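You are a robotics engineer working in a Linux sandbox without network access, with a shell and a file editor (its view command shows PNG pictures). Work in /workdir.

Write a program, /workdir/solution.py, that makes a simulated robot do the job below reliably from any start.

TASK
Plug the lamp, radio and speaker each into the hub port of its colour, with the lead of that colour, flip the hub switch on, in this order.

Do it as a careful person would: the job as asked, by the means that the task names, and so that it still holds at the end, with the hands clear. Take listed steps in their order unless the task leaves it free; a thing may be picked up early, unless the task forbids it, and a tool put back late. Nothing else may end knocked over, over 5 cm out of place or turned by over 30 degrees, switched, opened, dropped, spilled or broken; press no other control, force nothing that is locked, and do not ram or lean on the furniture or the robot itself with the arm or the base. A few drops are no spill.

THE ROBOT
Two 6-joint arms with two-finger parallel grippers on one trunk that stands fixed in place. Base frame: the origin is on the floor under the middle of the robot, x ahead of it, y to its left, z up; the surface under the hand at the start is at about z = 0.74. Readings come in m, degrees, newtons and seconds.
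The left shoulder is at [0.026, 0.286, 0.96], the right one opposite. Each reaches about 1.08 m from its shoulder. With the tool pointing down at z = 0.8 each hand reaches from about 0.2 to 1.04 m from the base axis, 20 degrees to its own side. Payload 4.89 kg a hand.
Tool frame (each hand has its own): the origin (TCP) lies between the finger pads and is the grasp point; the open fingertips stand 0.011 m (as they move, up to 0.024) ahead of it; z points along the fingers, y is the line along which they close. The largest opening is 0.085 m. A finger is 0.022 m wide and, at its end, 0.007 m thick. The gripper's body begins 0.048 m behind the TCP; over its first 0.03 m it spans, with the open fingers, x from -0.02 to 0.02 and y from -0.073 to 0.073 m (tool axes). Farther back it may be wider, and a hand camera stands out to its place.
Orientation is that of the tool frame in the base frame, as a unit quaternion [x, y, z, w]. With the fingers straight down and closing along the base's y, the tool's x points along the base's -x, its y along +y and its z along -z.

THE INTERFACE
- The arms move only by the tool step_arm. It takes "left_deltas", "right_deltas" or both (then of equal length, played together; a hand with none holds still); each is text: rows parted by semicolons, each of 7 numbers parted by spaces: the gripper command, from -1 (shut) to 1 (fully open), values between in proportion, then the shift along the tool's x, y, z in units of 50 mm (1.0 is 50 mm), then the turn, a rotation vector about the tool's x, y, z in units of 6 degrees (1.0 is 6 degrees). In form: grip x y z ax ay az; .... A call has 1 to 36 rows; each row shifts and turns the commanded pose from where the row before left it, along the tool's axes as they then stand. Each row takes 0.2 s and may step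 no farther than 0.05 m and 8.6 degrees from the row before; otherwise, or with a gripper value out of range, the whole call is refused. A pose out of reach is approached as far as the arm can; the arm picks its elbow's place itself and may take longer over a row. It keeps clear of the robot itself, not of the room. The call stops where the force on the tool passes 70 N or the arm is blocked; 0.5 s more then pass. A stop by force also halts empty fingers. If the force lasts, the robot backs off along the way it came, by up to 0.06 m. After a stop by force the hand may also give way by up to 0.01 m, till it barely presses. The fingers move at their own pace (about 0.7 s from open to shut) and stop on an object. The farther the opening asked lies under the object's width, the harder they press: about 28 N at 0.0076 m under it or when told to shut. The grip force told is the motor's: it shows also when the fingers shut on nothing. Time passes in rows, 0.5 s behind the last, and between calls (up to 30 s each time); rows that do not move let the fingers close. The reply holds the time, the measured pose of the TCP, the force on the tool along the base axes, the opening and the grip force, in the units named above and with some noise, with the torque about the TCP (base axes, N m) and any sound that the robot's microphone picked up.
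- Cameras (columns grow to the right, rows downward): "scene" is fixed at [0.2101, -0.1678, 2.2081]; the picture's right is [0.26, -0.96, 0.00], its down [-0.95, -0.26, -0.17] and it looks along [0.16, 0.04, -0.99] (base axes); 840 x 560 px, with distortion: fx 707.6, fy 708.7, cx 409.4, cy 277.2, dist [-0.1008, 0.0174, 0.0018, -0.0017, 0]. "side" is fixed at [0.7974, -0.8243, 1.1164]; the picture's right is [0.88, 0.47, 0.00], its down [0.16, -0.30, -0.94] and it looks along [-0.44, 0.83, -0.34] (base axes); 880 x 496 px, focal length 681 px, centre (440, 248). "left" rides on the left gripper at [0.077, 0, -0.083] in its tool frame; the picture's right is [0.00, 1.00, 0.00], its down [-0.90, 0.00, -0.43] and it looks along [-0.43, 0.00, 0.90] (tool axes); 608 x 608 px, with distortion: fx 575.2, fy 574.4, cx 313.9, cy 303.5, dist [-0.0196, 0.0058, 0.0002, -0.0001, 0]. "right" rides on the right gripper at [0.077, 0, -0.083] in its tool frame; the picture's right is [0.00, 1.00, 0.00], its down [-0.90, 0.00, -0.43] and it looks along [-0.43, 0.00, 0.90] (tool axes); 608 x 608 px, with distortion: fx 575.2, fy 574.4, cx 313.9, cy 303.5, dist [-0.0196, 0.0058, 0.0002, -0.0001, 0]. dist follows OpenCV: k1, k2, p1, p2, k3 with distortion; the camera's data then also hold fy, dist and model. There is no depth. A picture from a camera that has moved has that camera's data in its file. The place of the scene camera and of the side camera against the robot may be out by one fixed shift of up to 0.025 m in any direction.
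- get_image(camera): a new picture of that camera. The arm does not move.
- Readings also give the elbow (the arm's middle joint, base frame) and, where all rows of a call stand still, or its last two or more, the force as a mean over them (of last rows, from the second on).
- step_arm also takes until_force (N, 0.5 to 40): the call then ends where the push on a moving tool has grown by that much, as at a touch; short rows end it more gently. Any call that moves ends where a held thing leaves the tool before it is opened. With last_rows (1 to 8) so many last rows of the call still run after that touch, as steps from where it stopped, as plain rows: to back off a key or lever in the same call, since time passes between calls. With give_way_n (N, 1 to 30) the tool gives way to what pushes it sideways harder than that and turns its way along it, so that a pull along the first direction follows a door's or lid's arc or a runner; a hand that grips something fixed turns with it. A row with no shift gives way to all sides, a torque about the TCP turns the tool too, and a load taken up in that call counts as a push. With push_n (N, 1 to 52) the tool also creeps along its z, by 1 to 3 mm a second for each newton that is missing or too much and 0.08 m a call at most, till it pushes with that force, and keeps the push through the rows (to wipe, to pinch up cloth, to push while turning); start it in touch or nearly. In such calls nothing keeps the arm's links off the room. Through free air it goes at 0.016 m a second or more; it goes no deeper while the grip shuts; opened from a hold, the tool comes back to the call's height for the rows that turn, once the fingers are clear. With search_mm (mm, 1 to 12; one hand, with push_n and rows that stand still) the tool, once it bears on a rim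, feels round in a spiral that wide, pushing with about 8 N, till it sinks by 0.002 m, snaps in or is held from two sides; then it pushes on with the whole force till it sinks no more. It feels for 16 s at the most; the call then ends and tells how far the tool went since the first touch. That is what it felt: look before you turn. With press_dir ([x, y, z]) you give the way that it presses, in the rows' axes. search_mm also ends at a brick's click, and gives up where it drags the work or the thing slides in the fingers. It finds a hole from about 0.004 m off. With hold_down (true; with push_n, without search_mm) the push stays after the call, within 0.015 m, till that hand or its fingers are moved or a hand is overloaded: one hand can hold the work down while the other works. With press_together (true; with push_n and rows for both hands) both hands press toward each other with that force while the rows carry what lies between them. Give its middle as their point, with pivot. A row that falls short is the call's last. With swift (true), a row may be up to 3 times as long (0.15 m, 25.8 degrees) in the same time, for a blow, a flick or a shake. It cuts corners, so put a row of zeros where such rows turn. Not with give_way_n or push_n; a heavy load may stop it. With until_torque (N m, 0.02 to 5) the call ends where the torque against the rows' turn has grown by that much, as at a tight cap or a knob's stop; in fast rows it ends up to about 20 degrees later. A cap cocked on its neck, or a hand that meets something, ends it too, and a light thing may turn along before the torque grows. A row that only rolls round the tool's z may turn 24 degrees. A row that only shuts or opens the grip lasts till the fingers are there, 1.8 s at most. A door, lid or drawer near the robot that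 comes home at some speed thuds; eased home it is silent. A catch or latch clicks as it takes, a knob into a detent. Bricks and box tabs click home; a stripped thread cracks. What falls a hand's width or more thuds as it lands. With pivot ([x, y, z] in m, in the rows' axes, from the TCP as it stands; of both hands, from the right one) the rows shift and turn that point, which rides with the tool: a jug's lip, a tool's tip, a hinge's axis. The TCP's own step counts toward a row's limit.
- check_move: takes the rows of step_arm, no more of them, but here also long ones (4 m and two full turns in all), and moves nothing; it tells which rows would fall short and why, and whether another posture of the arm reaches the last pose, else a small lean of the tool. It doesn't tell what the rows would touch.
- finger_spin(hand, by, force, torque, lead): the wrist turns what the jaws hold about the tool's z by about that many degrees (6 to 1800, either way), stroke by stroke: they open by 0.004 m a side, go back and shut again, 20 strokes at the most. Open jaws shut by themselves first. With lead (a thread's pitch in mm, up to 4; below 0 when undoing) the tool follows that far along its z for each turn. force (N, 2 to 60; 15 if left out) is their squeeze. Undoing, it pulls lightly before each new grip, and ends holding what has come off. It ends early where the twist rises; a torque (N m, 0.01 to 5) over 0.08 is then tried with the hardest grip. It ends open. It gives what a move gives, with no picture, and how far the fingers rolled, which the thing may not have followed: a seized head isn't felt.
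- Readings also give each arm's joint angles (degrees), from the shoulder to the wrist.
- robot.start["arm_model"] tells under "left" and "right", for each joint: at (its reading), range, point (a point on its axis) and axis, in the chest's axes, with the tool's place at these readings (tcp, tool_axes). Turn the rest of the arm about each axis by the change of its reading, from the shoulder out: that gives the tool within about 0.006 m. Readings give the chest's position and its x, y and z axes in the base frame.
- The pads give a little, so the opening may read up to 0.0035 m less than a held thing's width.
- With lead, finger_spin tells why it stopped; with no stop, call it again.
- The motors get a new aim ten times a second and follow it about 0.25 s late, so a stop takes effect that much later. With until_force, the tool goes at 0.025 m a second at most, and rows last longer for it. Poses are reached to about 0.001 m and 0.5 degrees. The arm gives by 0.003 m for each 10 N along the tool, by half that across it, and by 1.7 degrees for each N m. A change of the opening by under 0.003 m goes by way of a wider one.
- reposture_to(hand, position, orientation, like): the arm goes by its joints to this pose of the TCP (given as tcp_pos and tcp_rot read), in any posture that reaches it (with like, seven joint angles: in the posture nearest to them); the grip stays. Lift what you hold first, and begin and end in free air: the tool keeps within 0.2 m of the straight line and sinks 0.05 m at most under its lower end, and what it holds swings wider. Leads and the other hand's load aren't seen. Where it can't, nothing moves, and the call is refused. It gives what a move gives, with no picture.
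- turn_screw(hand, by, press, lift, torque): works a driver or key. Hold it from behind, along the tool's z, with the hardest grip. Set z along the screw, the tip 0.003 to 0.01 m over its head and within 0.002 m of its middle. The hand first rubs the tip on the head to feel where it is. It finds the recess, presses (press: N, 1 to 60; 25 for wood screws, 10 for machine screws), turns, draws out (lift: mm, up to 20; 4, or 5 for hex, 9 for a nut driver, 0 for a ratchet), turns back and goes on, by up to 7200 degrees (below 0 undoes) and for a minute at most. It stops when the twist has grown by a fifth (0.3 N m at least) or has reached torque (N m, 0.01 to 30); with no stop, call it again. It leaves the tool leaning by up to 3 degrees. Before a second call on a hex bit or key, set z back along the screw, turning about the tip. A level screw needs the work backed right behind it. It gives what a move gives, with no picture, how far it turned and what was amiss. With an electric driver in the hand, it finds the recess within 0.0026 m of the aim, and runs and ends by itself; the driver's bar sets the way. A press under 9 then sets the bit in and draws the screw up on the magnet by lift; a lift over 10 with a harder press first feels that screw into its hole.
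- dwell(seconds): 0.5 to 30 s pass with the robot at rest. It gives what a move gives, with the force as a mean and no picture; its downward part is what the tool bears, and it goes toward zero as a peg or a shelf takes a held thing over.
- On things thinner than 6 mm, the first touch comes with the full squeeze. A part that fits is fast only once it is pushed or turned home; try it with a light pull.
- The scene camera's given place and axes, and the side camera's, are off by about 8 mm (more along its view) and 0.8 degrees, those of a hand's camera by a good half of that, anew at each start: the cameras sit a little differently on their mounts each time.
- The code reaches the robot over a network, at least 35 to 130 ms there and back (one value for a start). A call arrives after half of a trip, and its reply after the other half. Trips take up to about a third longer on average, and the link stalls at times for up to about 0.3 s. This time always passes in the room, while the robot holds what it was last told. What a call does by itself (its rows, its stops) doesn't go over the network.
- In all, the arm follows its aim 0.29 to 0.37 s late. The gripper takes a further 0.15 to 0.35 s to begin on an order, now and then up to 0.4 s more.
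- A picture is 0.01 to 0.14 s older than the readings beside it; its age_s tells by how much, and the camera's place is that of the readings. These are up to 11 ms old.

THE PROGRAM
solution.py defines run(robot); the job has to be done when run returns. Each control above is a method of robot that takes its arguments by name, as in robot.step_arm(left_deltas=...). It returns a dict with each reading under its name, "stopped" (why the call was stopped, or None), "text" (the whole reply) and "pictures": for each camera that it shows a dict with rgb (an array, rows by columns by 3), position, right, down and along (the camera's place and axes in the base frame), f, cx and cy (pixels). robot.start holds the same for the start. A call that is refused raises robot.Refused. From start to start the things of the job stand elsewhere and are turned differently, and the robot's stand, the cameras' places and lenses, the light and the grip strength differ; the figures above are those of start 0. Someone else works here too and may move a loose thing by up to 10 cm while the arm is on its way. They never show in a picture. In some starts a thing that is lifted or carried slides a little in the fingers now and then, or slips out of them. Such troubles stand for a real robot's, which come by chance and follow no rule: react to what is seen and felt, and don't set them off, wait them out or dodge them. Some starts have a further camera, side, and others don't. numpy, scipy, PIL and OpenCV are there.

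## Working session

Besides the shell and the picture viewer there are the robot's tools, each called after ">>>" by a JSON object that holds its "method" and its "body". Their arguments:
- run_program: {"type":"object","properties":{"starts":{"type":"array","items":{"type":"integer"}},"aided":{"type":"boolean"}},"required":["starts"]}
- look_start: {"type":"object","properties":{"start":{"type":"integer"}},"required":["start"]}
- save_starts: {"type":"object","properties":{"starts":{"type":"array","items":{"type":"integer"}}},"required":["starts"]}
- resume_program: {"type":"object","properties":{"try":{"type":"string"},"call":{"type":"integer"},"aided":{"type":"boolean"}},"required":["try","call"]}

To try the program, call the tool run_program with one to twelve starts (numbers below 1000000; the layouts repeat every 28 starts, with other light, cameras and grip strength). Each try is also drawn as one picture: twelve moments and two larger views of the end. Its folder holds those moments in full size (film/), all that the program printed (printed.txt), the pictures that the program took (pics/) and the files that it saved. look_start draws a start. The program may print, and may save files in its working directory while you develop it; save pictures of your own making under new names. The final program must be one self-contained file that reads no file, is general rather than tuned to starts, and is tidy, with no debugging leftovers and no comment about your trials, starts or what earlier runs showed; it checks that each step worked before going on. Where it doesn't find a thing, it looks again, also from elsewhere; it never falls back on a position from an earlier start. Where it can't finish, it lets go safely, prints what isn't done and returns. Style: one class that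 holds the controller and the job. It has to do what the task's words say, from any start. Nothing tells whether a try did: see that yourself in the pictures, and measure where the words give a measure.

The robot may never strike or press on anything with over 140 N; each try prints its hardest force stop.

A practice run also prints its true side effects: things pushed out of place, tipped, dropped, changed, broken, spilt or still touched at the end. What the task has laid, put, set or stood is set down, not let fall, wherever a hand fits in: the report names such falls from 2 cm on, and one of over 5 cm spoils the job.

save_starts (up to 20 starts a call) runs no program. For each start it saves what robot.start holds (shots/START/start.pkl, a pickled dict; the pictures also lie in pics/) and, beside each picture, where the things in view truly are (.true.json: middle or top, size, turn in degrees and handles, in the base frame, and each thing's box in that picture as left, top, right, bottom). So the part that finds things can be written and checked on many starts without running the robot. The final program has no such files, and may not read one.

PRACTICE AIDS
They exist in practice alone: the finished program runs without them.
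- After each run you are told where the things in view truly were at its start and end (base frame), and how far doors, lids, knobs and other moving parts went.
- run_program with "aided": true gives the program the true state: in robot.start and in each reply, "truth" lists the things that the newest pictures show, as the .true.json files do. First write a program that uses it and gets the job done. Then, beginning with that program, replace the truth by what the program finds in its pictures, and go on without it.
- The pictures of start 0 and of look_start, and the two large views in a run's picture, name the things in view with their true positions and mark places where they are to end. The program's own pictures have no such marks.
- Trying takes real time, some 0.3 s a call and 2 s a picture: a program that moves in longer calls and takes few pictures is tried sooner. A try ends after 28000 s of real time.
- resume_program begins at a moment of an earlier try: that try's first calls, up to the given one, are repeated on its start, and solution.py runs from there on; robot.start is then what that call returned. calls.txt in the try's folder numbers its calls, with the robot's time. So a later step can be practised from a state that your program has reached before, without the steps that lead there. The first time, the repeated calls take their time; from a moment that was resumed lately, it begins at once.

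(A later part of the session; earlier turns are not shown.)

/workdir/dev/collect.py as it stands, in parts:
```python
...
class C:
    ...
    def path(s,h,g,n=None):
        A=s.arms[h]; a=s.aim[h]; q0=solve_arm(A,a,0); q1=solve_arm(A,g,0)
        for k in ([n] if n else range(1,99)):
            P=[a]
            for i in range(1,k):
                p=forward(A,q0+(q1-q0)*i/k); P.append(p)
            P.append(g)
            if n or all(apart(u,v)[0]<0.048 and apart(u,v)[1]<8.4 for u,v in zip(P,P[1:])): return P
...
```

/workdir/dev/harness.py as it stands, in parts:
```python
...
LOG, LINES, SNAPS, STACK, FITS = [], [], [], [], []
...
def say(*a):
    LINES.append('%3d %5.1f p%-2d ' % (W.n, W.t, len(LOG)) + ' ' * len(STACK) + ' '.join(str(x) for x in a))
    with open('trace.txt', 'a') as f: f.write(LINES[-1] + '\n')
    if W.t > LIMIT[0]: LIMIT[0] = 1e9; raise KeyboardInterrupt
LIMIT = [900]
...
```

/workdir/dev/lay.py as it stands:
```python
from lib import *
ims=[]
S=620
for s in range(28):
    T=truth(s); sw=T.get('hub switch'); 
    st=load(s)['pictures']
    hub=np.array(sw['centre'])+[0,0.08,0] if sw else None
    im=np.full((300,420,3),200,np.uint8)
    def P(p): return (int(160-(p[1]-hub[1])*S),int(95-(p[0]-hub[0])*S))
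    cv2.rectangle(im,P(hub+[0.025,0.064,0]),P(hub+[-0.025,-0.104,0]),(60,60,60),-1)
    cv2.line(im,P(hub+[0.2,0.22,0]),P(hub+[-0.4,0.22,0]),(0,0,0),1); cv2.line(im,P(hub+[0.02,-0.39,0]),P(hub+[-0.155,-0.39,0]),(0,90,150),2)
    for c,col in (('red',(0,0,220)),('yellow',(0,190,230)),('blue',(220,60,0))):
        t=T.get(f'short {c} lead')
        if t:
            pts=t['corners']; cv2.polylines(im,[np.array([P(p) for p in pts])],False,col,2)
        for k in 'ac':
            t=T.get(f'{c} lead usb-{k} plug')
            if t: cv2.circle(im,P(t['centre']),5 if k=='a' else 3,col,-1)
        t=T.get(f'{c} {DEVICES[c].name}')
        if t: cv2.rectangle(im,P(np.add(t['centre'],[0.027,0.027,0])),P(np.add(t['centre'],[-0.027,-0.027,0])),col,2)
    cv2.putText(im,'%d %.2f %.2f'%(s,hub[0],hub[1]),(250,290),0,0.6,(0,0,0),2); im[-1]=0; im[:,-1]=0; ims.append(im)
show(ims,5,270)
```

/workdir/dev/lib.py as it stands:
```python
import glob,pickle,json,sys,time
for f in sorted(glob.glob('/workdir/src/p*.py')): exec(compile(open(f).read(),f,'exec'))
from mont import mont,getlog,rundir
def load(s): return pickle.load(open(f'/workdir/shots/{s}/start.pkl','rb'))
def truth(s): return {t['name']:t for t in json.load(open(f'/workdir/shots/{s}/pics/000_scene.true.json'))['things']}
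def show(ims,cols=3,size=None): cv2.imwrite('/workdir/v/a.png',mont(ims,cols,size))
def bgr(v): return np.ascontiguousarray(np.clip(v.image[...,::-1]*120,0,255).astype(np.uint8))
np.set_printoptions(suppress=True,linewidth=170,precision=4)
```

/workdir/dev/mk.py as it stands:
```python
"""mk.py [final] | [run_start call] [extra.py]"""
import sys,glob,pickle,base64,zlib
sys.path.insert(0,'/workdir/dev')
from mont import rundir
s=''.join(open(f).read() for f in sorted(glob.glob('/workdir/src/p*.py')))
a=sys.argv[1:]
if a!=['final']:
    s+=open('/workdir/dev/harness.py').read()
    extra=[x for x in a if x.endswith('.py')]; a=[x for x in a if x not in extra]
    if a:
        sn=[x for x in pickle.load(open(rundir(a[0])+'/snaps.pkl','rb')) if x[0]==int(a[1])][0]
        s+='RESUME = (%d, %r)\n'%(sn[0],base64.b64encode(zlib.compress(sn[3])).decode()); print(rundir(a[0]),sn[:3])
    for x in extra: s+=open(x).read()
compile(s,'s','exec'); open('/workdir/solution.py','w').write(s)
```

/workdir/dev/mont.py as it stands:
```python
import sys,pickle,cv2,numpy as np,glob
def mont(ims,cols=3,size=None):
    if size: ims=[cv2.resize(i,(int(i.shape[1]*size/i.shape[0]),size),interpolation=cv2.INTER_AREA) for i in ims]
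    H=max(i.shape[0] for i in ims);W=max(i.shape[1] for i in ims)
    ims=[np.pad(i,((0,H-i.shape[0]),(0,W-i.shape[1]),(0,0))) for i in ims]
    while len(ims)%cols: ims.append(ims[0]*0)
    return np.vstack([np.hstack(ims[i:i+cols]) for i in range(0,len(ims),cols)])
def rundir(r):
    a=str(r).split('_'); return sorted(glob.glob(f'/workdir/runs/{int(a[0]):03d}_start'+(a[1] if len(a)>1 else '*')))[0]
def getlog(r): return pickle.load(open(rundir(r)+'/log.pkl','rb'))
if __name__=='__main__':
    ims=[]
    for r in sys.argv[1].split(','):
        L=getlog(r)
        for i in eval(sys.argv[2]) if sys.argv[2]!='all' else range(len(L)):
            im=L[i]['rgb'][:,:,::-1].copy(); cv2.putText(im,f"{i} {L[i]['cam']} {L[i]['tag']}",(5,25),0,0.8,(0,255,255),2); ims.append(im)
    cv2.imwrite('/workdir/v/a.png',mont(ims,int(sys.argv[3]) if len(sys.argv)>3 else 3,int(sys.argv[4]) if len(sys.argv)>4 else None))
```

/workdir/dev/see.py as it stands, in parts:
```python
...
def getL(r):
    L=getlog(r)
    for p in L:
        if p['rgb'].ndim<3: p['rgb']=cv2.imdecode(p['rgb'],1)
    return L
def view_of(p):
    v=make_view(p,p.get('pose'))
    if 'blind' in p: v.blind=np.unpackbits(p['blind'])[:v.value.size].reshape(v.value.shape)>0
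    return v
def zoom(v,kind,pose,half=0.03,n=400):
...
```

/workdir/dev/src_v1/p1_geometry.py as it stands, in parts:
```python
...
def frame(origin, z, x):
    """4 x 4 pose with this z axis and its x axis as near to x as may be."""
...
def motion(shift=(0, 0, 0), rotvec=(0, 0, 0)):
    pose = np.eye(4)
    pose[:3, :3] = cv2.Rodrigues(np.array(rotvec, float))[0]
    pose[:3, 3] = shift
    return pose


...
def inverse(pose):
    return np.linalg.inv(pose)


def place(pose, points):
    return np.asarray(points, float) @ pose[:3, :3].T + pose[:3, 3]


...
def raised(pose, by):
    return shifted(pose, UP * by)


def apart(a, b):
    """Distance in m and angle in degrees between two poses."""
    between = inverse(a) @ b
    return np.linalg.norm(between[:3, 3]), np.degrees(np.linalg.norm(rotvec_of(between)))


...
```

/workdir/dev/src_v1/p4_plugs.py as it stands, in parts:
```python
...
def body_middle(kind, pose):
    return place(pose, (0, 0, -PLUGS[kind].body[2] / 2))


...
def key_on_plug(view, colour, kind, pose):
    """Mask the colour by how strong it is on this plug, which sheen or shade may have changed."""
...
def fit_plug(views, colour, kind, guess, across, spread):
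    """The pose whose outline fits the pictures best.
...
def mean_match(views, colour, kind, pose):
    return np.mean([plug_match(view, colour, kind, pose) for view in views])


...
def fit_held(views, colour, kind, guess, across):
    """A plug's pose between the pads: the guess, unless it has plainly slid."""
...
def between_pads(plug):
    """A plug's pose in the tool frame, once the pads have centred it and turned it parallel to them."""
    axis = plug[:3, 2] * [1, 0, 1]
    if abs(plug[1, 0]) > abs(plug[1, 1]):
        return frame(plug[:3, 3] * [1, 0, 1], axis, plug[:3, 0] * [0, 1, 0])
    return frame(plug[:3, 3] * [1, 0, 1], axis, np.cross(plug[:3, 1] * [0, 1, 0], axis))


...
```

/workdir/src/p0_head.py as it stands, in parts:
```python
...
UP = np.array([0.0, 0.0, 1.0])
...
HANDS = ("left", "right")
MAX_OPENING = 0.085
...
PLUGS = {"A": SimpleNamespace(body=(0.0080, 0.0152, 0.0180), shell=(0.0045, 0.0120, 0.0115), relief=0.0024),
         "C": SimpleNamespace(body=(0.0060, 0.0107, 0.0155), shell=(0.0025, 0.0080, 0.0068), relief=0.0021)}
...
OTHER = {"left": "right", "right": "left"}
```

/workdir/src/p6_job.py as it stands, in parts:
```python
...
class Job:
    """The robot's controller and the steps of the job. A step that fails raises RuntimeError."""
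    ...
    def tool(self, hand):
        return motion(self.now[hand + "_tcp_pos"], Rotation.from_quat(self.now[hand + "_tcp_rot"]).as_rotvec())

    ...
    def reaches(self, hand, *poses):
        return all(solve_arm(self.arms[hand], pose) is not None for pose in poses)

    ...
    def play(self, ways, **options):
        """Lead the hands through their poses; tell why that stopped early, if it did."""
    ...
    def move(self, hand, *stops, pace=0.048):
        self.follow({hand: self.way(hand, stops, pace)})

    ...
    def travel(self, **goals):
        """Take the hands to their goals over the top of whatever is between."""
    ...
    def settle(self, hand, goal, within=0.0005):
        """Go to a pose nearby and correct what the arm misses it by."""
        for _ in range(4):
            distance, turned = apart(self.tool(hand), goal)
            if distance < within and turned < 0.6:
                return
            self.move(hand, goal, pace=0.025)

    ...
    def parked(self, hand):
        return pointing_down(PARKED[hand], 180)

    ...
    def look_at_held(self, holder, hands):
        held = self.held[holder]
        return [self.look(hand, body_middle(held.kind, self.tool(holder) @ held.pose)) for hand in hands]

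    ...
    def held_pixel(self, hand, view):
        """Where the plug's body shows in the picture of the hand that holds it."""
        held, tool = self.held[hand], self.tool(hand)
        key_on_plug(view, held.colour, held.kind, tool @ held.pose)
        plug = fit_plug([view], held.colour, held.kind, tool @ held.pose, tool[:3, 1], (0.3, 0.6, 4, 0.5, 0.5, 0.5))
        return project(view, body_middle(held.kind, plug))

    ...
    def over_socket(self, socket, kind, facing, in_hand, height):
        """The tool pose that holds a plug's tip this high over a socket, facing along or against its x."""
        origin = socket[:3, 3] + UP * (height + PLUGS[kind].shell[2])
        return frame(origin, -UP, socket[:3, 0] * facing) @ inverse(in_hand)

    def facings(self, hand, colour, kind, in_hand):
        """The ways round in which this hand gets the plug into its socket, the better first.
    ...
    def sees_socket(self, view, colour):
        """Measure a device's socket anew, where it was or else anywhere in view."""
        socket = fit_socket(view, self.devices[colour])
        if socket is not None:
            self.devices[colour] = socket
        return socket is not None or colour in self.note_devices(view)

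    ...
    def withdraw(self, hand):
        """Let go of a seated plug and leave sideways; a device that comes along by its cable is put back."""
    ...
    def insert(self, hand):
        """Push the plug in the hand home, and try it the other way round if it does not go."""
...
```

```bash
cd /workdir && sed -n '228,236p' runs/022_start13/calls.txt | cut -c1-260; sed -n 150,183p runs/022_start13/trace.txt | cut -c1-170; python3 - <<'E'
import sys; sys.path.insert(0,'dev')
from see import *
L=getL('22_13')
for i in (51,52,54,55):
    print(i,L[i]['truth'].get('yellow lead usb-a plug'))
E
grep -E "truth" runs/019_start13/trace.txt | sed -e 's/^ *[0-9]* *[0-9.]* p\([0-9]*\) */\1 /; s/truth //; s/tilt /t/; s/  */ /g' | tr '\n' '|'
```

```text
228 500.0 s step_arm
229 503.1 s step_arm
230 504.3 s step_arm
231 504.4 s get_image
232 505.7 s step_arm
233 506.6 s step_arm
234 507.6 s step_arm
235 508.6 s step_arm
236 528.4 s step_arm
208 454.9 p48   shut left 12.0 38.5 <445.2 248.0 769.1 z-138/-89.9 x85>
208 454.9 p48  hand_over left
213 462.6 p50    truth [ 4.8  0.5 -0.3] tilt -28
213 462.6 p50    = held_pixel [325.952, 518.498]
213 462.6 p50   = measure_held None <-11.3 -0.0 15.6 z0/23.7 x0>
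216 473.1 p50   shut right 15.2 38.6 <523.5 219.4 884.3 z90/-54.0 x90>
220 475.9 p52    truth [-0.  -0.1 -1.1] tilt -15
220 475.9 p52    = held_pixel [299.312, 466.263]
220 475.9 p52   = measure_held None <-12.4 0.0 30.1 z-180/60.3 x0>
221 482.4 p52  insert right
221 482.4 p52   aim right -1
223 486.1 p53    truth [ 0.4  0.4 -0.1] tilt 13
223 486.1 p53    = cable_across None
223 486.1 p53    = held_pixel [305.955, 457.583]
227 493.9 p55     truth [0.6 0.1 0.3] tilt 1
227 493.9 p55     = held_pixel [304.83, 464.952]
227 493.9 p55    = measure_held None <-12.6 0.0 29.7 z-180/50.5 x0>
229 503.1 p55    !  11 (right hand): the held thing left the tool [0.0, 2.0, -1.0]
231 504.3 p56    truth [-0.2  0.4 -0.1] tilt 3
231 504.3 p56    = cable_across None
231 504.3 p56    = held_pixel [309.189, 468.15]
231 504.3 p56   = aim True
235 508.6 p56   unsettled right [ 27.5   2.8 -14.6] 6.6 [-1.  1. -1.]
236 528.4 p56   ! 20 3  [2.0, -2.0, 8.0]
237 529.9 p56   aim right 1
239 531.1 p57    truth [0.6 0.2 5. ] tilt 9
239 531.1 p57    = cable_across None
239 531.1 p57    = held_pixel [285.468, 466.771]
243 538.9 p59     truth [0.7 0.2 4.6] tilt 10
243 538.9 p59     = held_pixel [300.251, 459.798]
243 538.9 p59    = measure_held None <-14.0 -0.0 35.2 z-180/59.5 x0>
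247 554.5 p60    truth [-1.1 -0.7 -0. ] tilt 19
247 554.5 p60    = cable_across None
247 554.5 p60    = held_pixel [297.078, 460.022]
51 {'name': 'yellow lead usb-a plug', 'centre': [0.524, 0.227, 0.859], 'size': [0.016, 0.008, 0.036], 'yaw': -180.0, 'tilt': 7, 'foot_top_z': [0.841, 0.878]}
52 {'name': 'yellow lead usb-a plug', 'centre': [0.645, 0.119, 0.82], 'size': [0.016, 0.008, 0.036], 'yaw': -89.0, 'tilt': 13, 'foot_top_z': [0.802, 0.839]}
54 {'name': 'yellow lead usb-a plug', 'centre': [0.523, 0.227, 0.858], 'size': [0.016, 0.008, 0.036], 'yaw': -179.0, 'tilt': 7, 'foot_top_z': [0.84, 0.877]}
55 {'name': 'yellow lead usb-a plug', 'centre': [0.633, 0.13, 0.836], 'size': [0.016, 0.008, 0.036], 'yaw': -99.0, 'tilt': 4, 'foot_top_z': [0.817, 0.854]}
13 [ 0.4 -0. 0.8] t-0|15 [0.6 0.2 0.9] t-0|16 [1. 0.3 0.1] t1|21 [ 0.5 0.2 -0.2] t-0|23 [ 0.5 -0.3 0.1] t-0|24 [ 0.5 -0.4 0.1] t1|30 [ 0. -0. -0.2] t-1|32 [ 0.2 0.1 -0. ] t-1|33 [-0.1 -0.3 -0.3] t1|34 [-0.4 0.3 0.6] t1|39 [-0.2 0.5 0.8] t2|41 [-0.2 0.6 0.9] t2|42 [-0.3 0.7 -0.8] t3|48 [-0.2 0.4 0.2] t-1|50 [ 0.1 -0.2 0.2] t-1|51 [-0.1 -0.2 0.1] t-0|56 [-0.2 0.5 -0.2] t-1|58 [ 0.6 -0.2 -0.7] t-1|59 [ 0.2 -0.2 0.2] t1|
```

```bash
cd /workdir && cat dev/lib.py dev/off.py | head -70; ls runs | tr '\n' ' '
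```

```text
import glob,pickle,json,sys,time
for f in sorted(glob.glob('/workdir/src/p*.py')): exec(compile(open(f).read(),f,'exec'))
from mont import mont,getlog,rundir
def load(s): return pickle.load(open(f'/workdir/shots/{s}/start.pkl','rb'))
def truth(s): return {t['name']:t for t in json.load(open(f'/workdir/shots/{s}/pics/000_scene.true.json'))['things']}
def show(ims,cols=3,size=None): cv2.imwrite('/workdir/v/a.png',mont(ims,cols,size))
def bgr(v): return np.ascontiguousarray(np.clip(v.image[...,::-1]*120,0,255).astype(np.uint8))
np.set_printoptions(suppress=True,linewidth=170,precision=4)
from see import *
def job_at(r,call):
    sn=[x for x in pickle.load(open(rundir(r)+'/snaps.pkl','rb')) if x[0]==call][0]
    job=Job.__new__(Job); job.scenes={}; job.current=set(); job.strayed=set(); job.switched=False
    vars(job).update(pickle.loads(sn[3])); return job
def with_views(job,L,*idx):
    for spot,i in zip(OVERVIEWS,idx):
        job.scenes[spot]=view_of(L[i]); job.current.add(spot); job.note_devices(job.scenes[spot])
    return job
003_start26 004_start0 005_start0 006_start0 007_start0 008_start0 009_start19 009_start26 009_start4 010_start0 011_start0 012_start0 012_start14 013_start0 013_start13 013_start19 013_start4 014_start0 015_start4 016_start0 017_start0 018_start0 019_start13 019_start19 019_start3 019_start4 020_start3 020_start4 021_start19 021_start4 022_start13 022_start19 022_start3 022_start4 
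```

```bash
cd /workdir && cat > dev/t19.py <<'E'
from see import *
pairs=[];aims=[]
for d in sorted(glob.glob('/workdir/runs/0*')):
    n=int(d.split('/')[-1][:3]); r='%d_%s'%(n,d.split('start')[1])
    if n<13: continue
    try: L=getL(r)
    except Exception as e: continue
    ref=None
    for i,p in enumerate(L):
        if 'prior' not in p: continue
        c,k,pose,hand=p['prior']; name=f'{c} lead usb-{k.lower()} plug'
        if p['tag']=='measure_held' and p['cam']=='right' and 'prior' in L[i-1]:
            t=p['truth'].get(name) or L[i-1]['truth'].get(name)
            ref=L[i-1] if hand=='left' else p
            if t: pairs.append((r,i,L[i-1],p,t))
            reft=t
        elif p['tag']=='aim' and ref is not None:
            aims.append((r,i,ref,reft,p,p['truth'].get(name)))
print(len(pairs),len(aims))
pickle.dump((pairs,aims),open('/workdir/dev/held.pkl','wb'))
E
cd dev && python3 t19.py && ls -la held.pkl
cat > t20.py <<'E'
from see import *
pairs,aims=pickle.load(open('held.pkl','rb'))
def tool_of(p,hand): return motion(p['read'][hand+'_tcp_pos'],Rotation.from_quat(p['read'][hand+'_tcp_rot']).as_rotvec())
def err(pose,k,t,tool):
    c=place(pose,(0,0,PLUGS[k].shell[2]-t['size'][2]/2))
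    e=(t['centre']-c)*1e3
    return e@np.cross(tool[:3,1],pose[:3,2]), e@pose[:3,2], t['tilt']-90-np.degrees(np.arcsin(pose[2,2]))
exec(open('try_fit.py').read())
if __name__=='__main__':
  rng=np.random.default_rng(0); R=[];T=0
  for r,i,a,b,t in pairs[int(sys.argv[1])::int(sys.argv[2])]:
    c,k,pose,hand=b['prior']; tool=tool_of(b,hand); out=[err(pose,k,t,tool)]
    for pert in (0,1):
        g=pose
        if pert:
            m=body_middle(k,pose); ax=tool[:3,1]
            g=motion(m+tool[:3,0]*rng.uniform(-.004,.004)+tool[:3,2]*rng.uniform(-.004,.004),ax*np.radians(rng.uniform(-25,25)))@motion(-m)@pose
        vs=[view_of(a),view_of(b)]; t0=time.time()
        f=fit_held(vs,c,k,g,tool[:3,1]); T+=time.time()-t0
        f=tool@between_pads(inverse(tool)@f)
        out.append(err(f,k,t,tool))
    out=np.array(out); R.append(out)
    if np.any(np.abs(out[1:])>[1.6,2.5,5]): print(r,i,c,k,np.round(out,1).tolist(),'%.2f'%mean_match(vs,c,k,f))
  R=np.array(R); print(len(R),'rms',np.sqrt((R**2).mean(0)).round(2).tolist(),'mean',R.mean(0).round(2).tolist(),T/len(R)/2)
E
echo "" > try_fit.py; time python3 t20.py 0 2
```

```text
107 67
-rw-r--r-- 1 agent agent 326221300 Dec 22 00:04 held.pkl
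13_0 33 yellow A [[-0.5, 0.3, -0.1], [-0.5, 0.3, -0.1], [-1.2, -0.2, 9.4]] 0.86
13_0 41 yellow C [[1.1, 0.3, 6.2], [1.1, 0.3, 6.2], [0.6, -1.3, -1.1]] 0.82
13_13 22 red C [[0.4, -0.7, -0.2], [0.4, -0.7, -0.2], [-0.9, -0.9, 8.8]] 0.94
13_13 38 yellow C [[1.4, 0.4, 3.8], [1.4, 0.4, 3.8], [2.0, -1.6, -8.2]] 0.85
13_4 37 red C [[1.8, -1.1, 6.0], [-0.5, -0.6, 8.7], [-1.2, 0.0, 16.5]] 0.81
17_0 6 red C [[0.4, 0.0, 0.5], [0.4, 0.0, 0.5], [-1.4, 0.1, 10.0]] 0.87
19_13 22 red C [[0.5, 0.1, -0.0], [0.5, 0.1, -0.0], [-0.1, 1.5, 5.4]] 0.80
19_13 40 yellow C [[0.6, 0.9, 2.4], [0.0, -0.9, 2.7], [4.5, -3.4, -13.7]] 0.64
19_19 16 red A [[0.0, 0.0, -1.3], [0.0, 0.0, -1.3], [-0.3, 0.5, 5.3]] 0.91
19_19 24 red C [[0.2, 0.2, 4.0], [0.2, 0.2, 4.0], [-0.1, 0.6, 10.4]] 0.92
19_4 24 red C [[0.0, 1.8, -6.8], [-0.2, 1.7, -8.1], [1.7, -0.8, -11.1]] 0.81
19_4 88 blue C [[0.8, 2.0, 3.5], [-0.3, 2.0, -6.5], [0.5, 2.2, -10.8]] 0.88
22_13 32 red C [[0.3, -0.2, 0.5], [0.3, -0.2, 0.5], [-3.7, -0.9, 10.7]] 0.65
22_13 51 yellow A [[-0.0, -1.1, -14.6], [0.8, 0.2, 0.7], [3.8, 0.2, -34.0]] 0.63
22_13 58 yellow A [[0.7, 4.6, 10.2], [-0.7, -0.6, 8.7], [1.4, -1.3, -2.4]] 0.84
22_13 78 yellow A [[-0.6, 0.6, -7.6], [3.5, -2.8, -22.9], [3.0, -3.0, -19.1]] 0.67
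22_3 43 yellow A [[1.4, -0.1, -5.7], [1.4, -0.1, -5.7], [0.7, 0.8, -0.2]] 0.94
22_3 64 blue A [[-0.4, -0.5, -1.3], [-0.4, -0.5, -1.3], [1.9, 0.2, -7.6]] 0.88
22_3 77 blue C [[0.9, 1.8, 4.1], [0.9, 1.8, 4.1], [-0.5, 0.5, 6.8]] 0.85
22_4 74 blue C [[1.3, 0.5, -5.1], [1.3, 0.5, -5.1], [1.0, 0.6, -3.4]] 0.86
54 rms [[0.92, 0.99, 3.57], [0.78, 0.85, 4.34], [1.29, 0.96, 7.57]] mean [[0.36, 0.36, -0.12], [0.3, 0.23, -0.29], [0.22, -0.02, -1.01]] 2.141827830561885
real	4m11.640s
user	2m42.207s
sys	0m2.296s
```

```bash
cd /workdir/dev && cat > t21.py <<'E'
# accuracy floor: fit from the true pose with a weak prior; draw the fits
from t20 import *
ims=[];R=[]
for r,i,a,b,t in pairs[1::3]:
    c,k,pose,hand=b['prior']; tool=tool_of(b,hand); e=err(pose,k,t,tool); ax=tool[:3,1]
    vs=[view_of(a),view_of(b)]
    for v in vs: key_on_plug(v,c,k,pose)
    row=[e]
    own=vs[HANDS.index(hand)]
    for use,spread in ((vs,(5,.6,5,1.5,30,1.5)),([own],(1.5,.6,1.5,1.5,30,1.5))):
        f=pose
        for _ in range(2): f=fit_plug(use,c,k,f,ax,spread)
        row.append(err(f,k,t,tool))
        if len(use)==2: ims+=[zoom(v,k,f,0.022,260) for v in vs]
    giver=abs(pose[:3,2]@tool[:3,2])<0.6
    R.append(row); print(r,i,k,'giver' if giver else 'taker',np.round(row,1).tolist())
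R=np.array(R); print(np.sqrt((R**2).mean(0)).round(2).tolist())
show(ims[:48],8,240)
E
time python3 t21.py
```

```text
13_0 14 A taker [[-0.7, -0.9, 0.3], [-1.0, -0.7, 1.4], [0.1, -2.2, 0.0]]
13_0 28 A giver [[-0.1, 0.4, -0.1], [-0.2, 1.3, -4.4], [-1.0, 0.4, -5.5]]
13_0 39 C giver [[1.0, 0.2, 6.3], [-0.0, 0.6, -1.4], [0.8, 0.5, -11.9]]
13_13 14 A taker [[0.0, 0.2, -0.1], [-0.8, -0.7, 1.8], [6.6, -7.1, -11.4]]
13_13 28 A giver [[-0.1, -0.2, -0.3], [-0.9, -0.2, -2.0], [0.1, 0.9, -3.5]]
13_13 38 C taker [[1.4, 0.4, 3.8], [4.8, -8.6, 6.0], [0.4, -2.7, 13.8]]
13_4 35 C giver [[1.6, -0.6, 1.0], [4.2, -6.3, -6.0], [1.6, -0.6, 1.0]]
17_0 6 C taker [[0.4, 0.0, 0.5], [-0.4, 0.2, 6.4], [-0.5, -0.5, 15.3]]
19_13 12 A giver [[0.4, 0.8, -0.3], [-0.5, 1.0, -2.4], [-0.6, 0.9, -5.2]]
19_13 22 C taker [[0.5, 0.1, -0.0], [-0.5, 0.2, 4.8], [0.3, -2.1, 11.9]]
19_13 38 C giver [[0.5, 0.8, 2.4], [-1.0, 1.8, -1.4], [0.8, 2.7, -3.4]]
19_13 49 A taker [[0.1, 0.2, -0.9], [-0.2, -0.3, -0.4], [1.2, -1.9, 0.1]]
19_19 14 A giver [[0.0, -0.6, -1.4], [0.0, 0.0, 0.6], [0.3, 0.3, -0.5]]
19_19 24 C taker [[0.2, 0.2, 4.0], [0.2, 0.4, 7.0], [0.7, -0.8, 12.9]]
19_4 22 C giver [[3.7, 0.8, 0.8], [0.4, 1.4, -10.4], [2.0, 4.0, -3.9]]
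19_4 33 A taker [[-0.0, 0.6, 1.5], [-0.3, 0.0, -1.0], [0.3, -0.7, -0.7]]
19_4 50 A giver [[0.8, -0.2, -0.4], [0.1, 0.9, -2.0], [0.6, 1.3, -5.7]]
19_4 80 A giver [[1.0, -0.9, -0.0], [-0.3, -0.0, -2.7], [0.7, -0.3, -15.4]]
19_4 90 C taker [[-0.1, 0.8, -6.5], [2.7, -1.3, -21.5], [-0.3, 0.2, 1.6]]
22_13 27 C giver [[3.0, 0.4, 2.1], [-0.7, 1.4, -1.3], [1.0, 2.7, -5.3]]
22_13 40 A giver [[-2.0, 0.4, 10.7], [-0.7, 1.8, 0.3], [-3.5, -1.4, -9.7]]
22_13 51 A taker [[-0.0, -1.1, -14.6], [0.1, 0.5, 3.6], [0.2, -1.5, 3.5]]
22_13 76 A giver [[0.8, -0.1, -10.4], [1.9, 3.3, -13.1], [0.0, 1.6, -12.5]]
22_19 27 A taker [[0.5, 0.4, -2.8], [-0.2, 0.1, 2.9], [0.7, -1.2, 4.7]]
22_19 43 A giver [[0.4, 0.1, -2.1], [-0.1, 1.0, -2.1], [1.2, 2.1, -4.4]]
22_19 53 C taker [[2.3, 1.7, 0.4], [0.3, 0.6, 3.5], [0.4, -0.9, 13.7]]
22_19 72 C giver [[-0.3, -0.4, -0.0], [-0.6, 0.2, -0.9], [-0.2, 0.5, -3.4]]
22_3 24 A taker [[0.1, -0.3, -0.0], [0.3, -0.2, -0.6], [0.6, -0.5, 0.2]]
22_3 35 C taker [[0.6, 0.6, -2.7], [0.3, 0.4, 0.4], [0.4, -0.2, 3.1]]
22_3 51 C giver [[0.5, -0.2, 0.3], [-0.4, 0.3, -1.5], [0.3, 0.7, -5.7]]
22_3 66 A taker [[-0.4, -0.6, -1.4], [0.7, -0.7, -0.8], [1.6, -1.6, -1.2]]
22_3 77 C taker [[0.9, 1.8, 4.1], [-0.1, 0.1, 2.0], [-0.6, 0.3, 9.4]]
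22_4 33 C giver [[0.4, 0.9, 0.5], [-1.0, 1.2, 0.7], [0.9, 2.6, -2.6]]
22_4 45 A taker [[0.7, 0.5, -1.0], [1.2, 0.5, -1.0], [1.4, 0.2, -1.4]]
22_4 64 A giver [[-1.0, -0.8, 0.4], [0.3, 0.5, -3.4], [-0.3, 0.0, -1.7]]
22_4 74 C taker [[1.3, 0.5, -5.1], [1.1, 0.6, -4.0], [1.6, -0.4, -2.0]]
[[1.14, 0.68, 4.19], [1.33, 2.01, 5.41], [1.49, 1.9, 7.55]]
real	1m47.905s
user	1m19.364s
sys	0m8.666s
```

View /workdir/v/a.png

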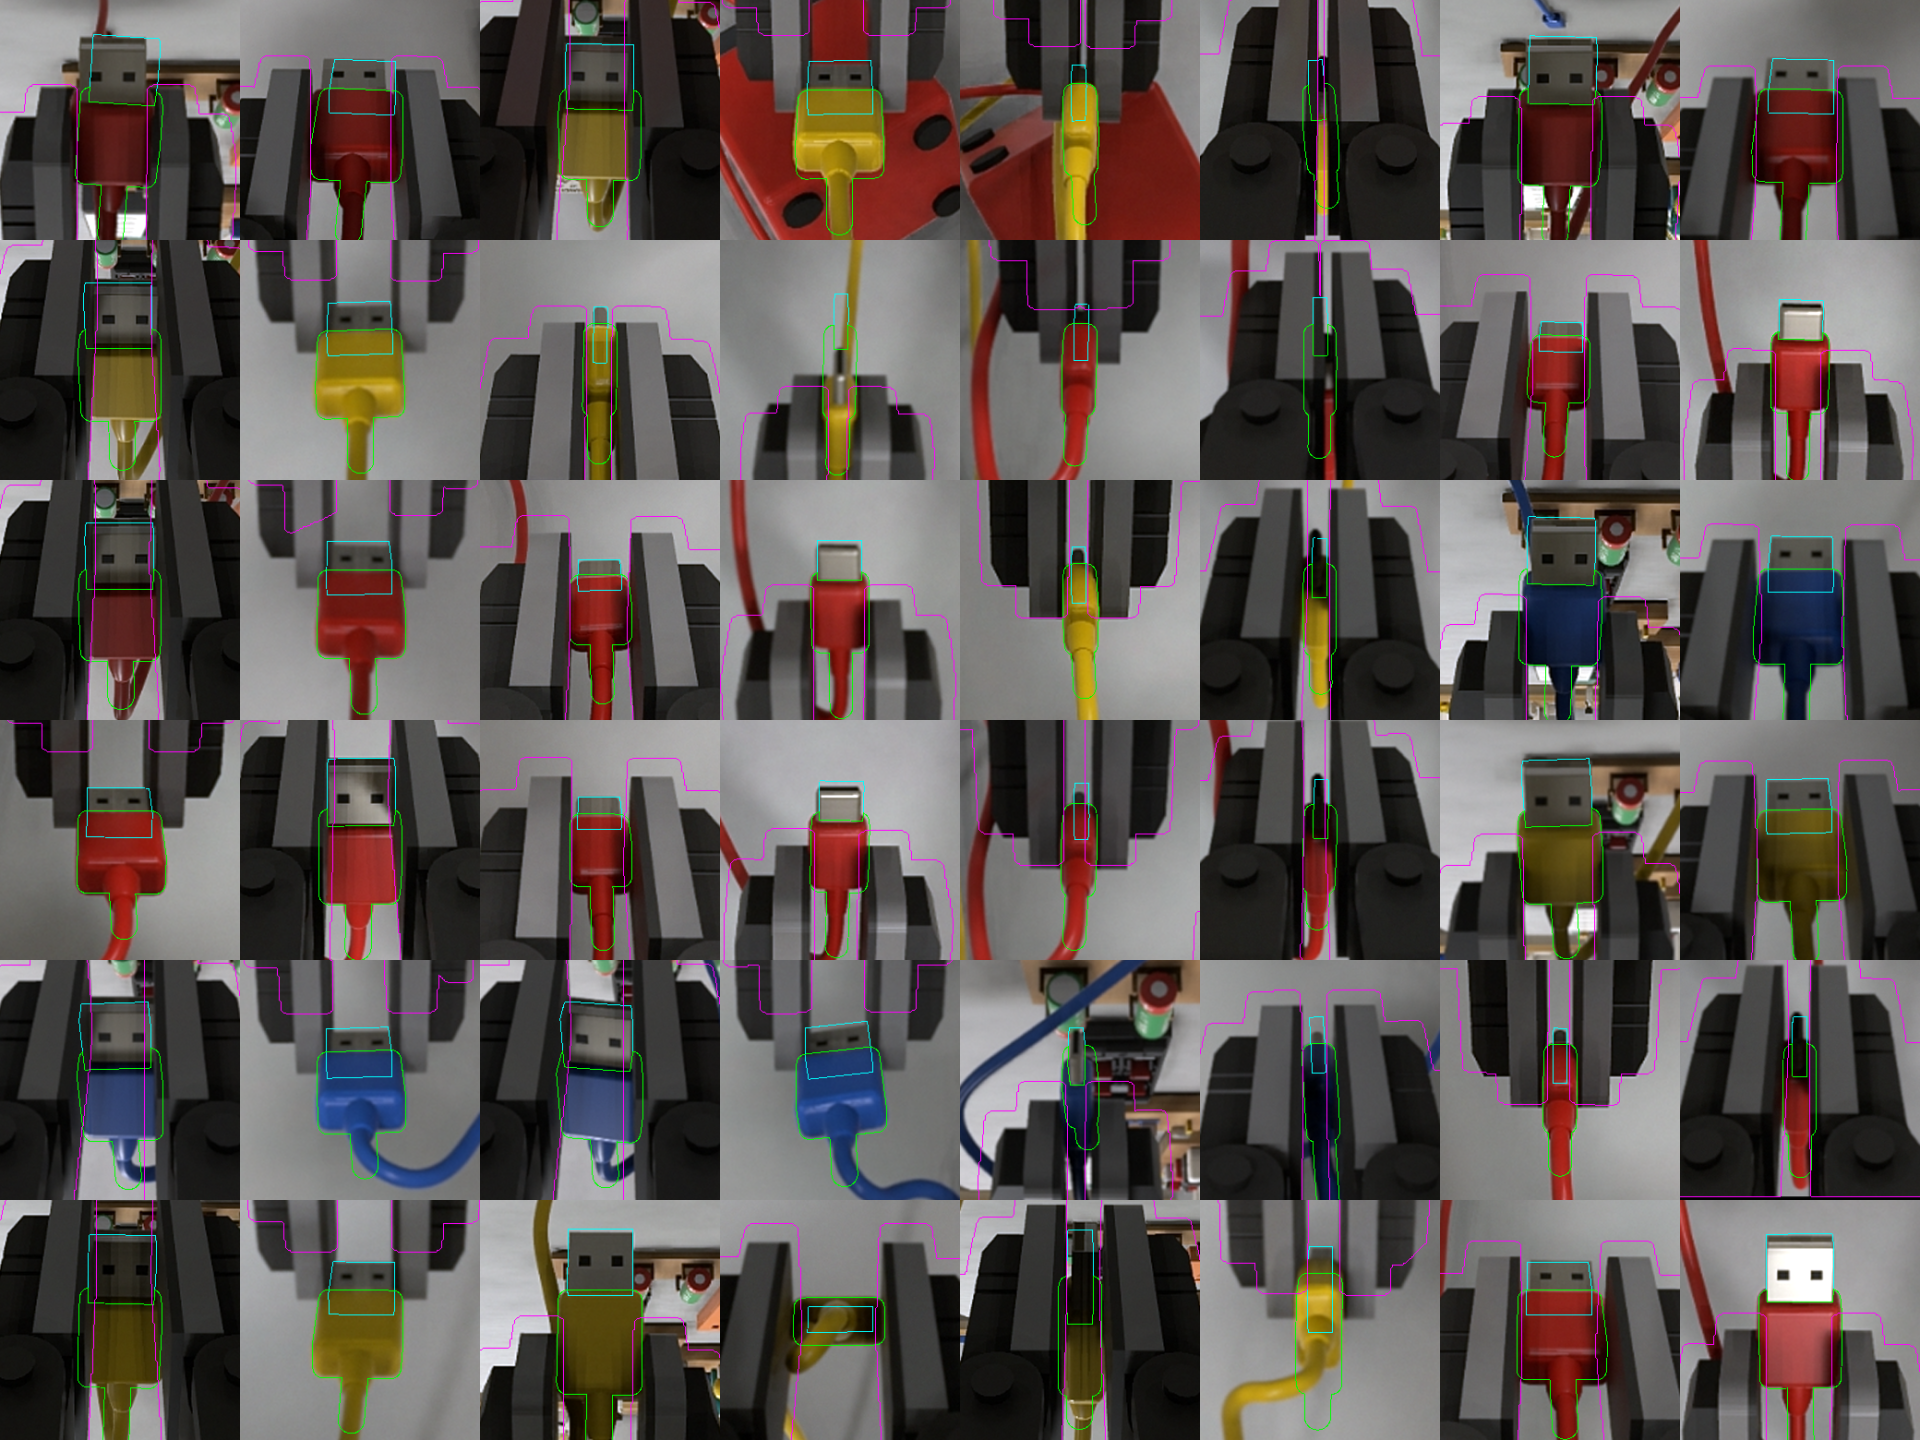

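```bash
cd /workdir && cat > dev/x_tol.py <<'E'
def _inspect(self, hand):
    other, held = OTHER[hand], self.held[hand]
    for h, p in held.showing.items():
        if apart(self.tool(h), p)[0] > 0.02: self.travel(**{h: p})
    STACK.append('three')
    self.look_at_held(hand, [other])
    self.opening[other] = 0.06
    self.move(other, self.tool(other) @ motion((-0.005, 0, -0.04)), self.tool(other) @ motion((-0.04, 0, -0.045)))
    rolls = [self.tool(hand) @ motion(rotvec=(0, 0, s * np.pi / 2)) for s in (1, -1)]
    self.move(hand, min((p for p in rolls if self.reaches(hand, p)), key=lambda p: p[0, 0]))
    self.play({hand: [self.tool(hand)]})
    self.look_at_held(hand, [other, hand])
    STACK.pop()
    held.seen = self.held_pixel(hand, self.look_at_held(hand, [hand])[0])
    self.opening[other] = MAX_OPENING
    self.move(other, self.parked(other))
Job.inspect = _inspect
_ins = Job.insert
def _insert(self, hand):
    held = self.held[hand]; colour, kind = held.colour, held.kind
    facing = self.facings(hand, colour, kind, held.pose)[0]
    trials = []
    if kind == 'C': trials = {'red': [(16, 0), (11, 0), (6, 0)], 'yellow': [(-16, 0), (-11, 0), (-6, 0)], 'blue': [(0, 4), (0, 3)]}[colour]
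    elif colour == 'red': trials = [(0, 0), (0, 3), (0, -3.5), (6, 0), (-6, 0), (11, 0), (-11, 0)]
    elif colour == 'yellow': trials = [(0, 0), (16, 0), (-16, 0)]
    for tilt, dx in trials:
        self.travel(**{hand: self.over_socket(self.socket(colour, kind), kind, facing, held.pose, 0.03)})
        view = self.look_at_held(hand, [hand])[0]
        kind == 'A' or self.sees_socket(view, colour)
        socket = self.socket(colour, kind)
        goal = self.over_socket(socket, kind, facing, held.pose, 0.004); tip = socket[:3, 3] + UP * 0.004
        goal = motion(tip + goal[:3, 0] * dx / 1000, goal[:3, 1] * np.radians(tilt)) @ motion(-tip) @ goal
        self.settle(hand, goal, 0.0006)
        say('TRIAL', tilt, dx)
        self.play({hand: [self.tool(hand)] * 3}, push_n=20, search_mm=3, press_dir=(goal[:3, :3].T @ -UP).tolist())
        snapped = 'snap' in self.now['text']
        say('depth %.1f' % ((self.tool(hand) @ held.pose - socket)[2, 3] * 1e3))
        if snapped and kind == 'C':
            self.seated[colour, kind] = frame(socket[:3, 3] + UP * 0.0005, -UP, socket[:3, 0])
            return self.withdraw(hand)
        self.move(hand, raised(self.tool(hand), 0.025), pace=0.006)
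        if not snapped and (tilt, dx) == (0, 0): facing = -facing; self.overturned ^= {colour}
    _ins(self, hand)
Job.insert = _insert
Job.sort_leads = lambda self: None
LIMIT[0] = 520
E
python3 dev/mk.py dev/x_tol.py; python3 dev/lay.py 2>/dev/null | head -5; ls v | head -30
```

```text
a.png
b.png
sheet0.png
sheet1.png
sheet2.png
sheet3.png
sheet4.png
sheet5.png
sheet6.png
```

>>> {"method": "run_program", "body": {"starts": [0,13], "aided": true}}

```text
start 0: the program ran to its end; ended at 520 s after 291 calls; force stops 0; side effects: ch yellow a is still touched; ch red is still touched; ch yellow is still touched; picture: runs/023_start0/film.png
truly, at the start (base frame, m): short red lead middle [0.514, -0.132, 0.742]; red lead usb-a plug middle [0.509, 0.063, 0.744], turned -179.0 degrees; red lead usb-c plug middle [0.518, -0.324, 0.743], turned 1.0 degrees; short yellow lead middle [0.61, -0.125, 0.742]; yellow lead usb-a plug middle [0.58, 0.069, 0.744], turned -171.0 degrees; yellow lead usb-c plug middle [0.64, -0.314, 0.743], turned 9.0 degrees; short blue lead middle [0.448, 0.008, 0.742]; blue lead usb-a plug middle [0.48, 0.201, 0.744], turned 171.0 degrees; blue lead usb-c plug middle [0.417, -0.181, 0.743], turned -9.0 degrees; hub switch middle [0.645, -0.06, 0.772], turned to -12.0 degrees (shut -12.0, open 12.0); green cell middle [0.513, -0.41, 0.761], turned -90.0 degrees; green cell middle [0.558, -0.41, 0.761], turned 90.0 degrees; green cell middle [0.603, -0.41, 0.761], turned 90.0 degrees; red lamp middle [0.636, 0.179, 0.77], turned -100.0 degrees; cell rest middle [0.58, -0.41, 0.75], turned -90.0 degrees; green cell middle [0.648, -0.41, 0.761], turned -90.0 degrees
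truly, at the end (base frame, m): short red lead middle [0.622, 0.107, 0.785]; red lead usb-a plug middle [0.645, 0.06, 0.777], turned -90.0 degrees; red lead usb-c plug middle [0.638, 0.178, 0.808], turned -101.0 degrees; short yellow lead middle [0.54, -0.061, 0.762]; yellow lead usb-a plug middle [0.644, 0.02, 0.777], turned -92.0 degrees; yellow lead usb-c plug middle [0.372, -0.136, 0.743], turned 114.0 degrees; short blue lead middle [0.448, 0.008, 0.742]; blue lead usb-a plug middle [0.48, 0.201, 0.744], turned 171.0 degrees; blue lead usb-c plug middle [0.417, -0.181, 0.743], turned -9.0 degrees; hub switch middle [0.645, -0.06, 0.772], turned to -12.0 degrees (shut -12.0, open 12.0); yellow radio middle [0.751, -0.051, 0.766], turned -59.0 degrees; red lamp middle [0.635, 0.179, 0.77], turned -100.0 degrees; blue speaker middle [0.729, -0.184, 0.769], turned -81.0 degrees; green cell middle [0.648, -0.41, 0.761], turned -90.0 degrees; green cell middle [0.603, -0.41, 0.761], turned 90.0 degrees; cell rest middle [0.58, -0.41, 0.75], turned -90.0 degrees
truly, parts that move: hub switch turns from -12 (shut) to 12 (open) degrees: -12 at the start, -12 to -12 on the way, -12 at the end
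yellow USB-A plug: the plug did not go in
yellow USB-A plug: the plug has moved

start 13: the program ran to its end; ended at 524 s after 281 calls; force stops 0; side effects: none; picture: runs/023_start13/film.png
truly, at the start (base frame, m): short red lead middle [0.628, -0.037, 0.743]; red lead usb-a plug middle [0.59, 0.151, 0.744], turned -168.0 degrees; red lead usb-c plug middle [0.705, -0.209, 0.743], turned 28.0 degrees; short yellow lead middle [0.686, -0.003, 0.742]; yellow lead usb-a plug middle [0.741, 0.184, 0.744], turned 163.0 degrees; yellow lead usb-c plug middle [0.625, -0.186, 0.743], turned -19.0 degrees; short blue lead middle [0.481, -0.021, 0.742]; blue lead usb-a plug middle [0.434, 0.169, 0.744], turned -166.0 degrees; blue lead usb-c plug middle [0.526, -0.207, 0.743], turned 14.0 degrees; hub switch middle [0.645, 0.04, 0.772], turned to -12.0 degrees (shut -12.0, open 12.0); red lamp middle [0.634, 0.269, 0.77], turned -98.0 degrees; green cell middle [0.513, -0.31, 0.761], turned -90.0 degrees; green cell middle [0.558, -0.31, 0.761], turned 90.0 degrees; green cell middle [0.603, -0.31, 0.761], turned 90.0 degrees; cell rest middle [0.58, -0.31, 0.75], turned -90.0 degrees; green cell middle [0.648, -0.31, 0.761], turned -90.0 degrees
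truly, at the end (base frame, m): short red lead middle [0.618, 0.211, 0.785]; red lead usb-a plug middle [0.645, 0.16, 0.777], turned -90.0 degrees; red lead usb-c plug middle [0.637, 0.267, 0.808], turned -97.0 degrees; short yellow lead middle [0.377, 0.071, 0.749]; yellow lead usb-a plug middle [0.384, 0.229, 0.756], turned -178.0 degrees; yellow lead usb-c plug middle [0.37, -0.117, 0.745], turned -2.0 degrees; short blue lead middle [0.481, -0.021, 0.742]; blue lead usb-a plug middle [0.434, 0.169, 0.744], turned -166.0 degrees; blue lead usb-c plug middle [0.526, -0.207, 0.743], turned 14.0 degrees; hub switch middle [0.645, 0.04, 0.772], turned to -12.0 degrees (shut -12.0, open 12.0); blue speaker middle [0.724, -0.098, 0.769], turned -97.0 degrees; yellow radio middle [0.751, 0.03, 0.766], turned -63.0 degrees; red lamp middle [0.634, 0.269, 0.77], turned -98.0 degrees; green cell middle [0.558, -0.31, 0.761], turned 90.0 degrees; green cell middle [0.603, -0.31, 0.761], turned 90.0 degrees; green cell middle [0.513, -0.31, 0.761], turned -90.0 degrees
truly, parts that move: hub switch turns from -12 (shut) to 12 (open) degrees: -12 at the start, -12 to -12 on the way, -12 at the end
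yellow USB-A plug: the plug did not go in
yellow USB-A plug: the fingers did not shut on it
```

```bash
cd /workdir; for s in 0 13; do echo "== $s"; grep -E "truth|attempt|TRIAL|depth|left the|! 20|unsettled" runs/023_start$s/trace.txt | grep -v "= att" | sed -e 's/^ *[0-9]* *[0-9.]* p\([0-9]*\) */\1 /; s/truth //; s/tilt /t/; s/  */ /g; s/20 3 .*snap.*/SNAP/; s/(.* hand): the held thing left the tool.*/LEFT/; s/^[0-9]* \(TRIAL\|depth\|!\)/\1/' | tr '\n' '|' | sed 's/| *[0-9]* attempt/\n/g'; echo; done
```

```text
== 0
8 attempt red A|13 [ 0.4 0.3 -0.6] t-0|14 [ 0.9 0.1 -0.4] t-0|16 [ 0.6 -0.6 -0.1] t-0|17 [ 0.6 -0.6 -0.1] t-0|18 [0.2 0.6 0.2] t-0|TRIAL 0 0|! SNAP|depth 0.3|19 [ 0.7 0.1 -0. ] t-0|TRIAL 0 3|! SNAP|depth 0.3|20 [ 0.5 -0.3 -0.3] t1|TRIAL 0 -3.5|! SNAP|depth 0.1|21 [ 0.7 0.4 -0.4] t2|TRIAL 6 0|! SNAP|depth -0.2|22 [ 0.3 0.3 -0.2] t2|TRIAL -6 0|! 20 3 3 (right hand): sank [0.0, -1.0, 1.0]|depth 3.8|23 [ 0.1 0. -1.3] t1|TRIAL 11 0|! 20 3 3 (right hand): sank [1.0, 1.0, 2.0]|depth 4.2|24 [ 0.2 0.2 -1.9] t1|TRIAL -11 0|! 20 3 3 (right hand): sank [1.0, -0.0, 1.0]|depth 3.9|25 [ 0.6 -0.1 -2.2] t2|! SNAP
 red C|28 unsettled right [-0.9 -0. -0.6] 0.4 [-0. -0. -0.]|30 [ 0.6 0.4 -0.2] t0|31 [ 0.8 -0.4 -0. ] t0|33 [ 0.9 -0.5 0.3] t-0|34 [ 0.9 -0.5 0.3] t-0|35 [0.6 0.4 0.2] t-0|35 unsettled left [ 0.2 -0.7 -0.9] 0.4 [-0. 0. 0.]|TRIAL 16 0|! SNAP|depth 0.6
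 yellow A|41 [ 0.4 -0.1 -0.2] t0|42 [-0.1 -0. -0.7] t0|44 [-0.6 -0.3 -0.6] t0|45 [-0.6 -0.3 -0.6] t0|46 [-0. -0.6 -0.5] t1|TRIAL 0 0|! SNAP|depth -0.4|47 [ 0.8 0. -0.8] t6|TRIAL 16 0|! 20 3 3 (right hand): sank [0.0, -1.0, 0.0]|depth 5.8|48 [ 0.9 -0.2 -0.8] t7|TRIAL -16 0|! 20 3 3 (right hand): sank [-0.0, 1.0, 2.0]|depth 4.4|49 [ 0.7 -0.3 -1.4] t8|50 [ 0.7 0.3 -1. ] t8|! 20 3 3 (right hand): sank [-0.0, 0.0, 0.0]|51 [ 1. -0.3 -1.3] t9|51 unsettled right [0.5 0.5 0.3] 0.1 [1. 0. 0.]|! 20 3 3 (right hand): sank [-1.0, 2.0, 2.0]
 yellow A|57 unsettled right [ 0.4 0.6 -0.7] 0.1 [0. 0. 0.]
 yellow A|62 [-0.8 0. -0.3] t-2|63 [-0.5 0.1 -0.3] t-2|65 [-0.9 0.1 -1. ] t-0|66 [-0.9 0.1 -1. ] t-0|67 [-0.5 -0.2 -0.4] t2|TRIAL 0 0|! SNAP|
== 13
8 attempt red A|13 [-0.4 -0.3 0.3] t-1|13 unsettled right [-0.4 0.2 -1.4] 0.2 [-1. 0. 0.]|14 [-0.5 0.5 0.1] t-1|16 [-0.6 -0.1 -0.2] t0|17 [-0.6 -0.1 -0.2] t0|18 [-0.8 0.3 0.6] t1|18 unsettled right [-0.5 1.1 0.1] 0.5 [-0. -0. 1.]|TRIAL 0 0|! SNAP|depth 0.4|19 [-0.6 -0.3 0.1] t1|TRIAL 0 3|! SNAP|depth -0.3|20 [ 0. 0.3 -0.5] t1|TRIAL 0 -3.5|! SNAP|depth -0.6|21 [-1.3 -0.1 -0.6] t3|TRIAL 6 0|! SNAP|depth -0.5|22 [-0.8 0.5 -0.4] t2|TRIAL -6 0|! SNAP|depth -2.2|23 [ 0.3 0.4 -2.6] t4|TRIAL 11 0|! 20 3 3 (right hand): sank [-0.0, -0.0, 0.0]|depth 2.8|24 [-0.4 0.2 -3.7] t3|TRIAL -11 0|! 20 3 3 (right hand): sank [-0.0, -0.0, 2.0]|depth 1.8|25 [ 0.4 -0.2 -4. ] t2|26 [-0.1 -0.3 -3. ] t1|28 [-0.7 -0.6 -3.3] t1|29 [-0.7 -0.6 -3.3] t1|30 [ 0. -0.2 -2.7] t2|! SNAP
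 red C|33 unsettled right [ 0.9 -0.4 0.4] 0.3 [ 0. 0. -1.]
 red C|38 [-0.4 0.5 -0.7] t-0|39 [-0. -0.6 2. ] t-4|41 [ 0.5 -0.6 1.8] t-0|42 [ 0.5 -0.6 1.8] t-0|43 [ 0.2 -0.5 1.8] t4|TRIAL 16 0|! SNAP|depth 2.5
 yellow A|47 unsettled left [ 0.8 -0.8 -0.8] 0.5 [-0. 0. -1.]|49 [-0.3 0.3 0.4] t1|49 unsettled right [ 0.3 -0.5 0.7] 0.4 [ 0. 0. -0.]|50 [-0. 0.5 0.4] t1|52 [0.2 0.2 0.7] t0|53 [0.2 0.2 0.7] t0|54 [-0.8 0.6 0.8] t1|54 unsettled right [ 0.2 -0.5 -1. ] 0.1 [-0. 0. -1.]|TRIAL 0 0|! SNAP|depth 0.5|55 [-0.2 0.1 0.8] t1|55 unsettled right [-0.3 -0.1 -0.6] 0.2 [ 0. 0. -0.]|TRIAL 16 0|! 20 3 3 (right hand): sank [-1.0, -1.0, 1.0]|depth 5.7|56 [-0.3 -0.2 -0.8] t1|TRIAL -16 0|! 20 3 [-6.0, -1.0, 9.0]|depth 3.2|57 [ 0.7 0.3 -1.8] t11|57 unsettled right [-0.6 1. -1.4] 0.1 [ 0. -0. -0.]|! 20 3 3 (right hand): sank [1.0, -0.0, 3.0]|58 [-0.1 -0.3 -2.6] t10|58 unsettled right [ 0.5 -0.1 -0.5] 0.2 [0. 0. 0.]|! 20 3 3 (right hand): sank [-1.0, 1.0, 3.0]
 yellow A|
```

```bash
cd /workdir && python3 dev/see.py 23_0:13,14,15,30,31,32+23_13:38,39,40,49,50,51 6 330
```

```text
(no output)
```

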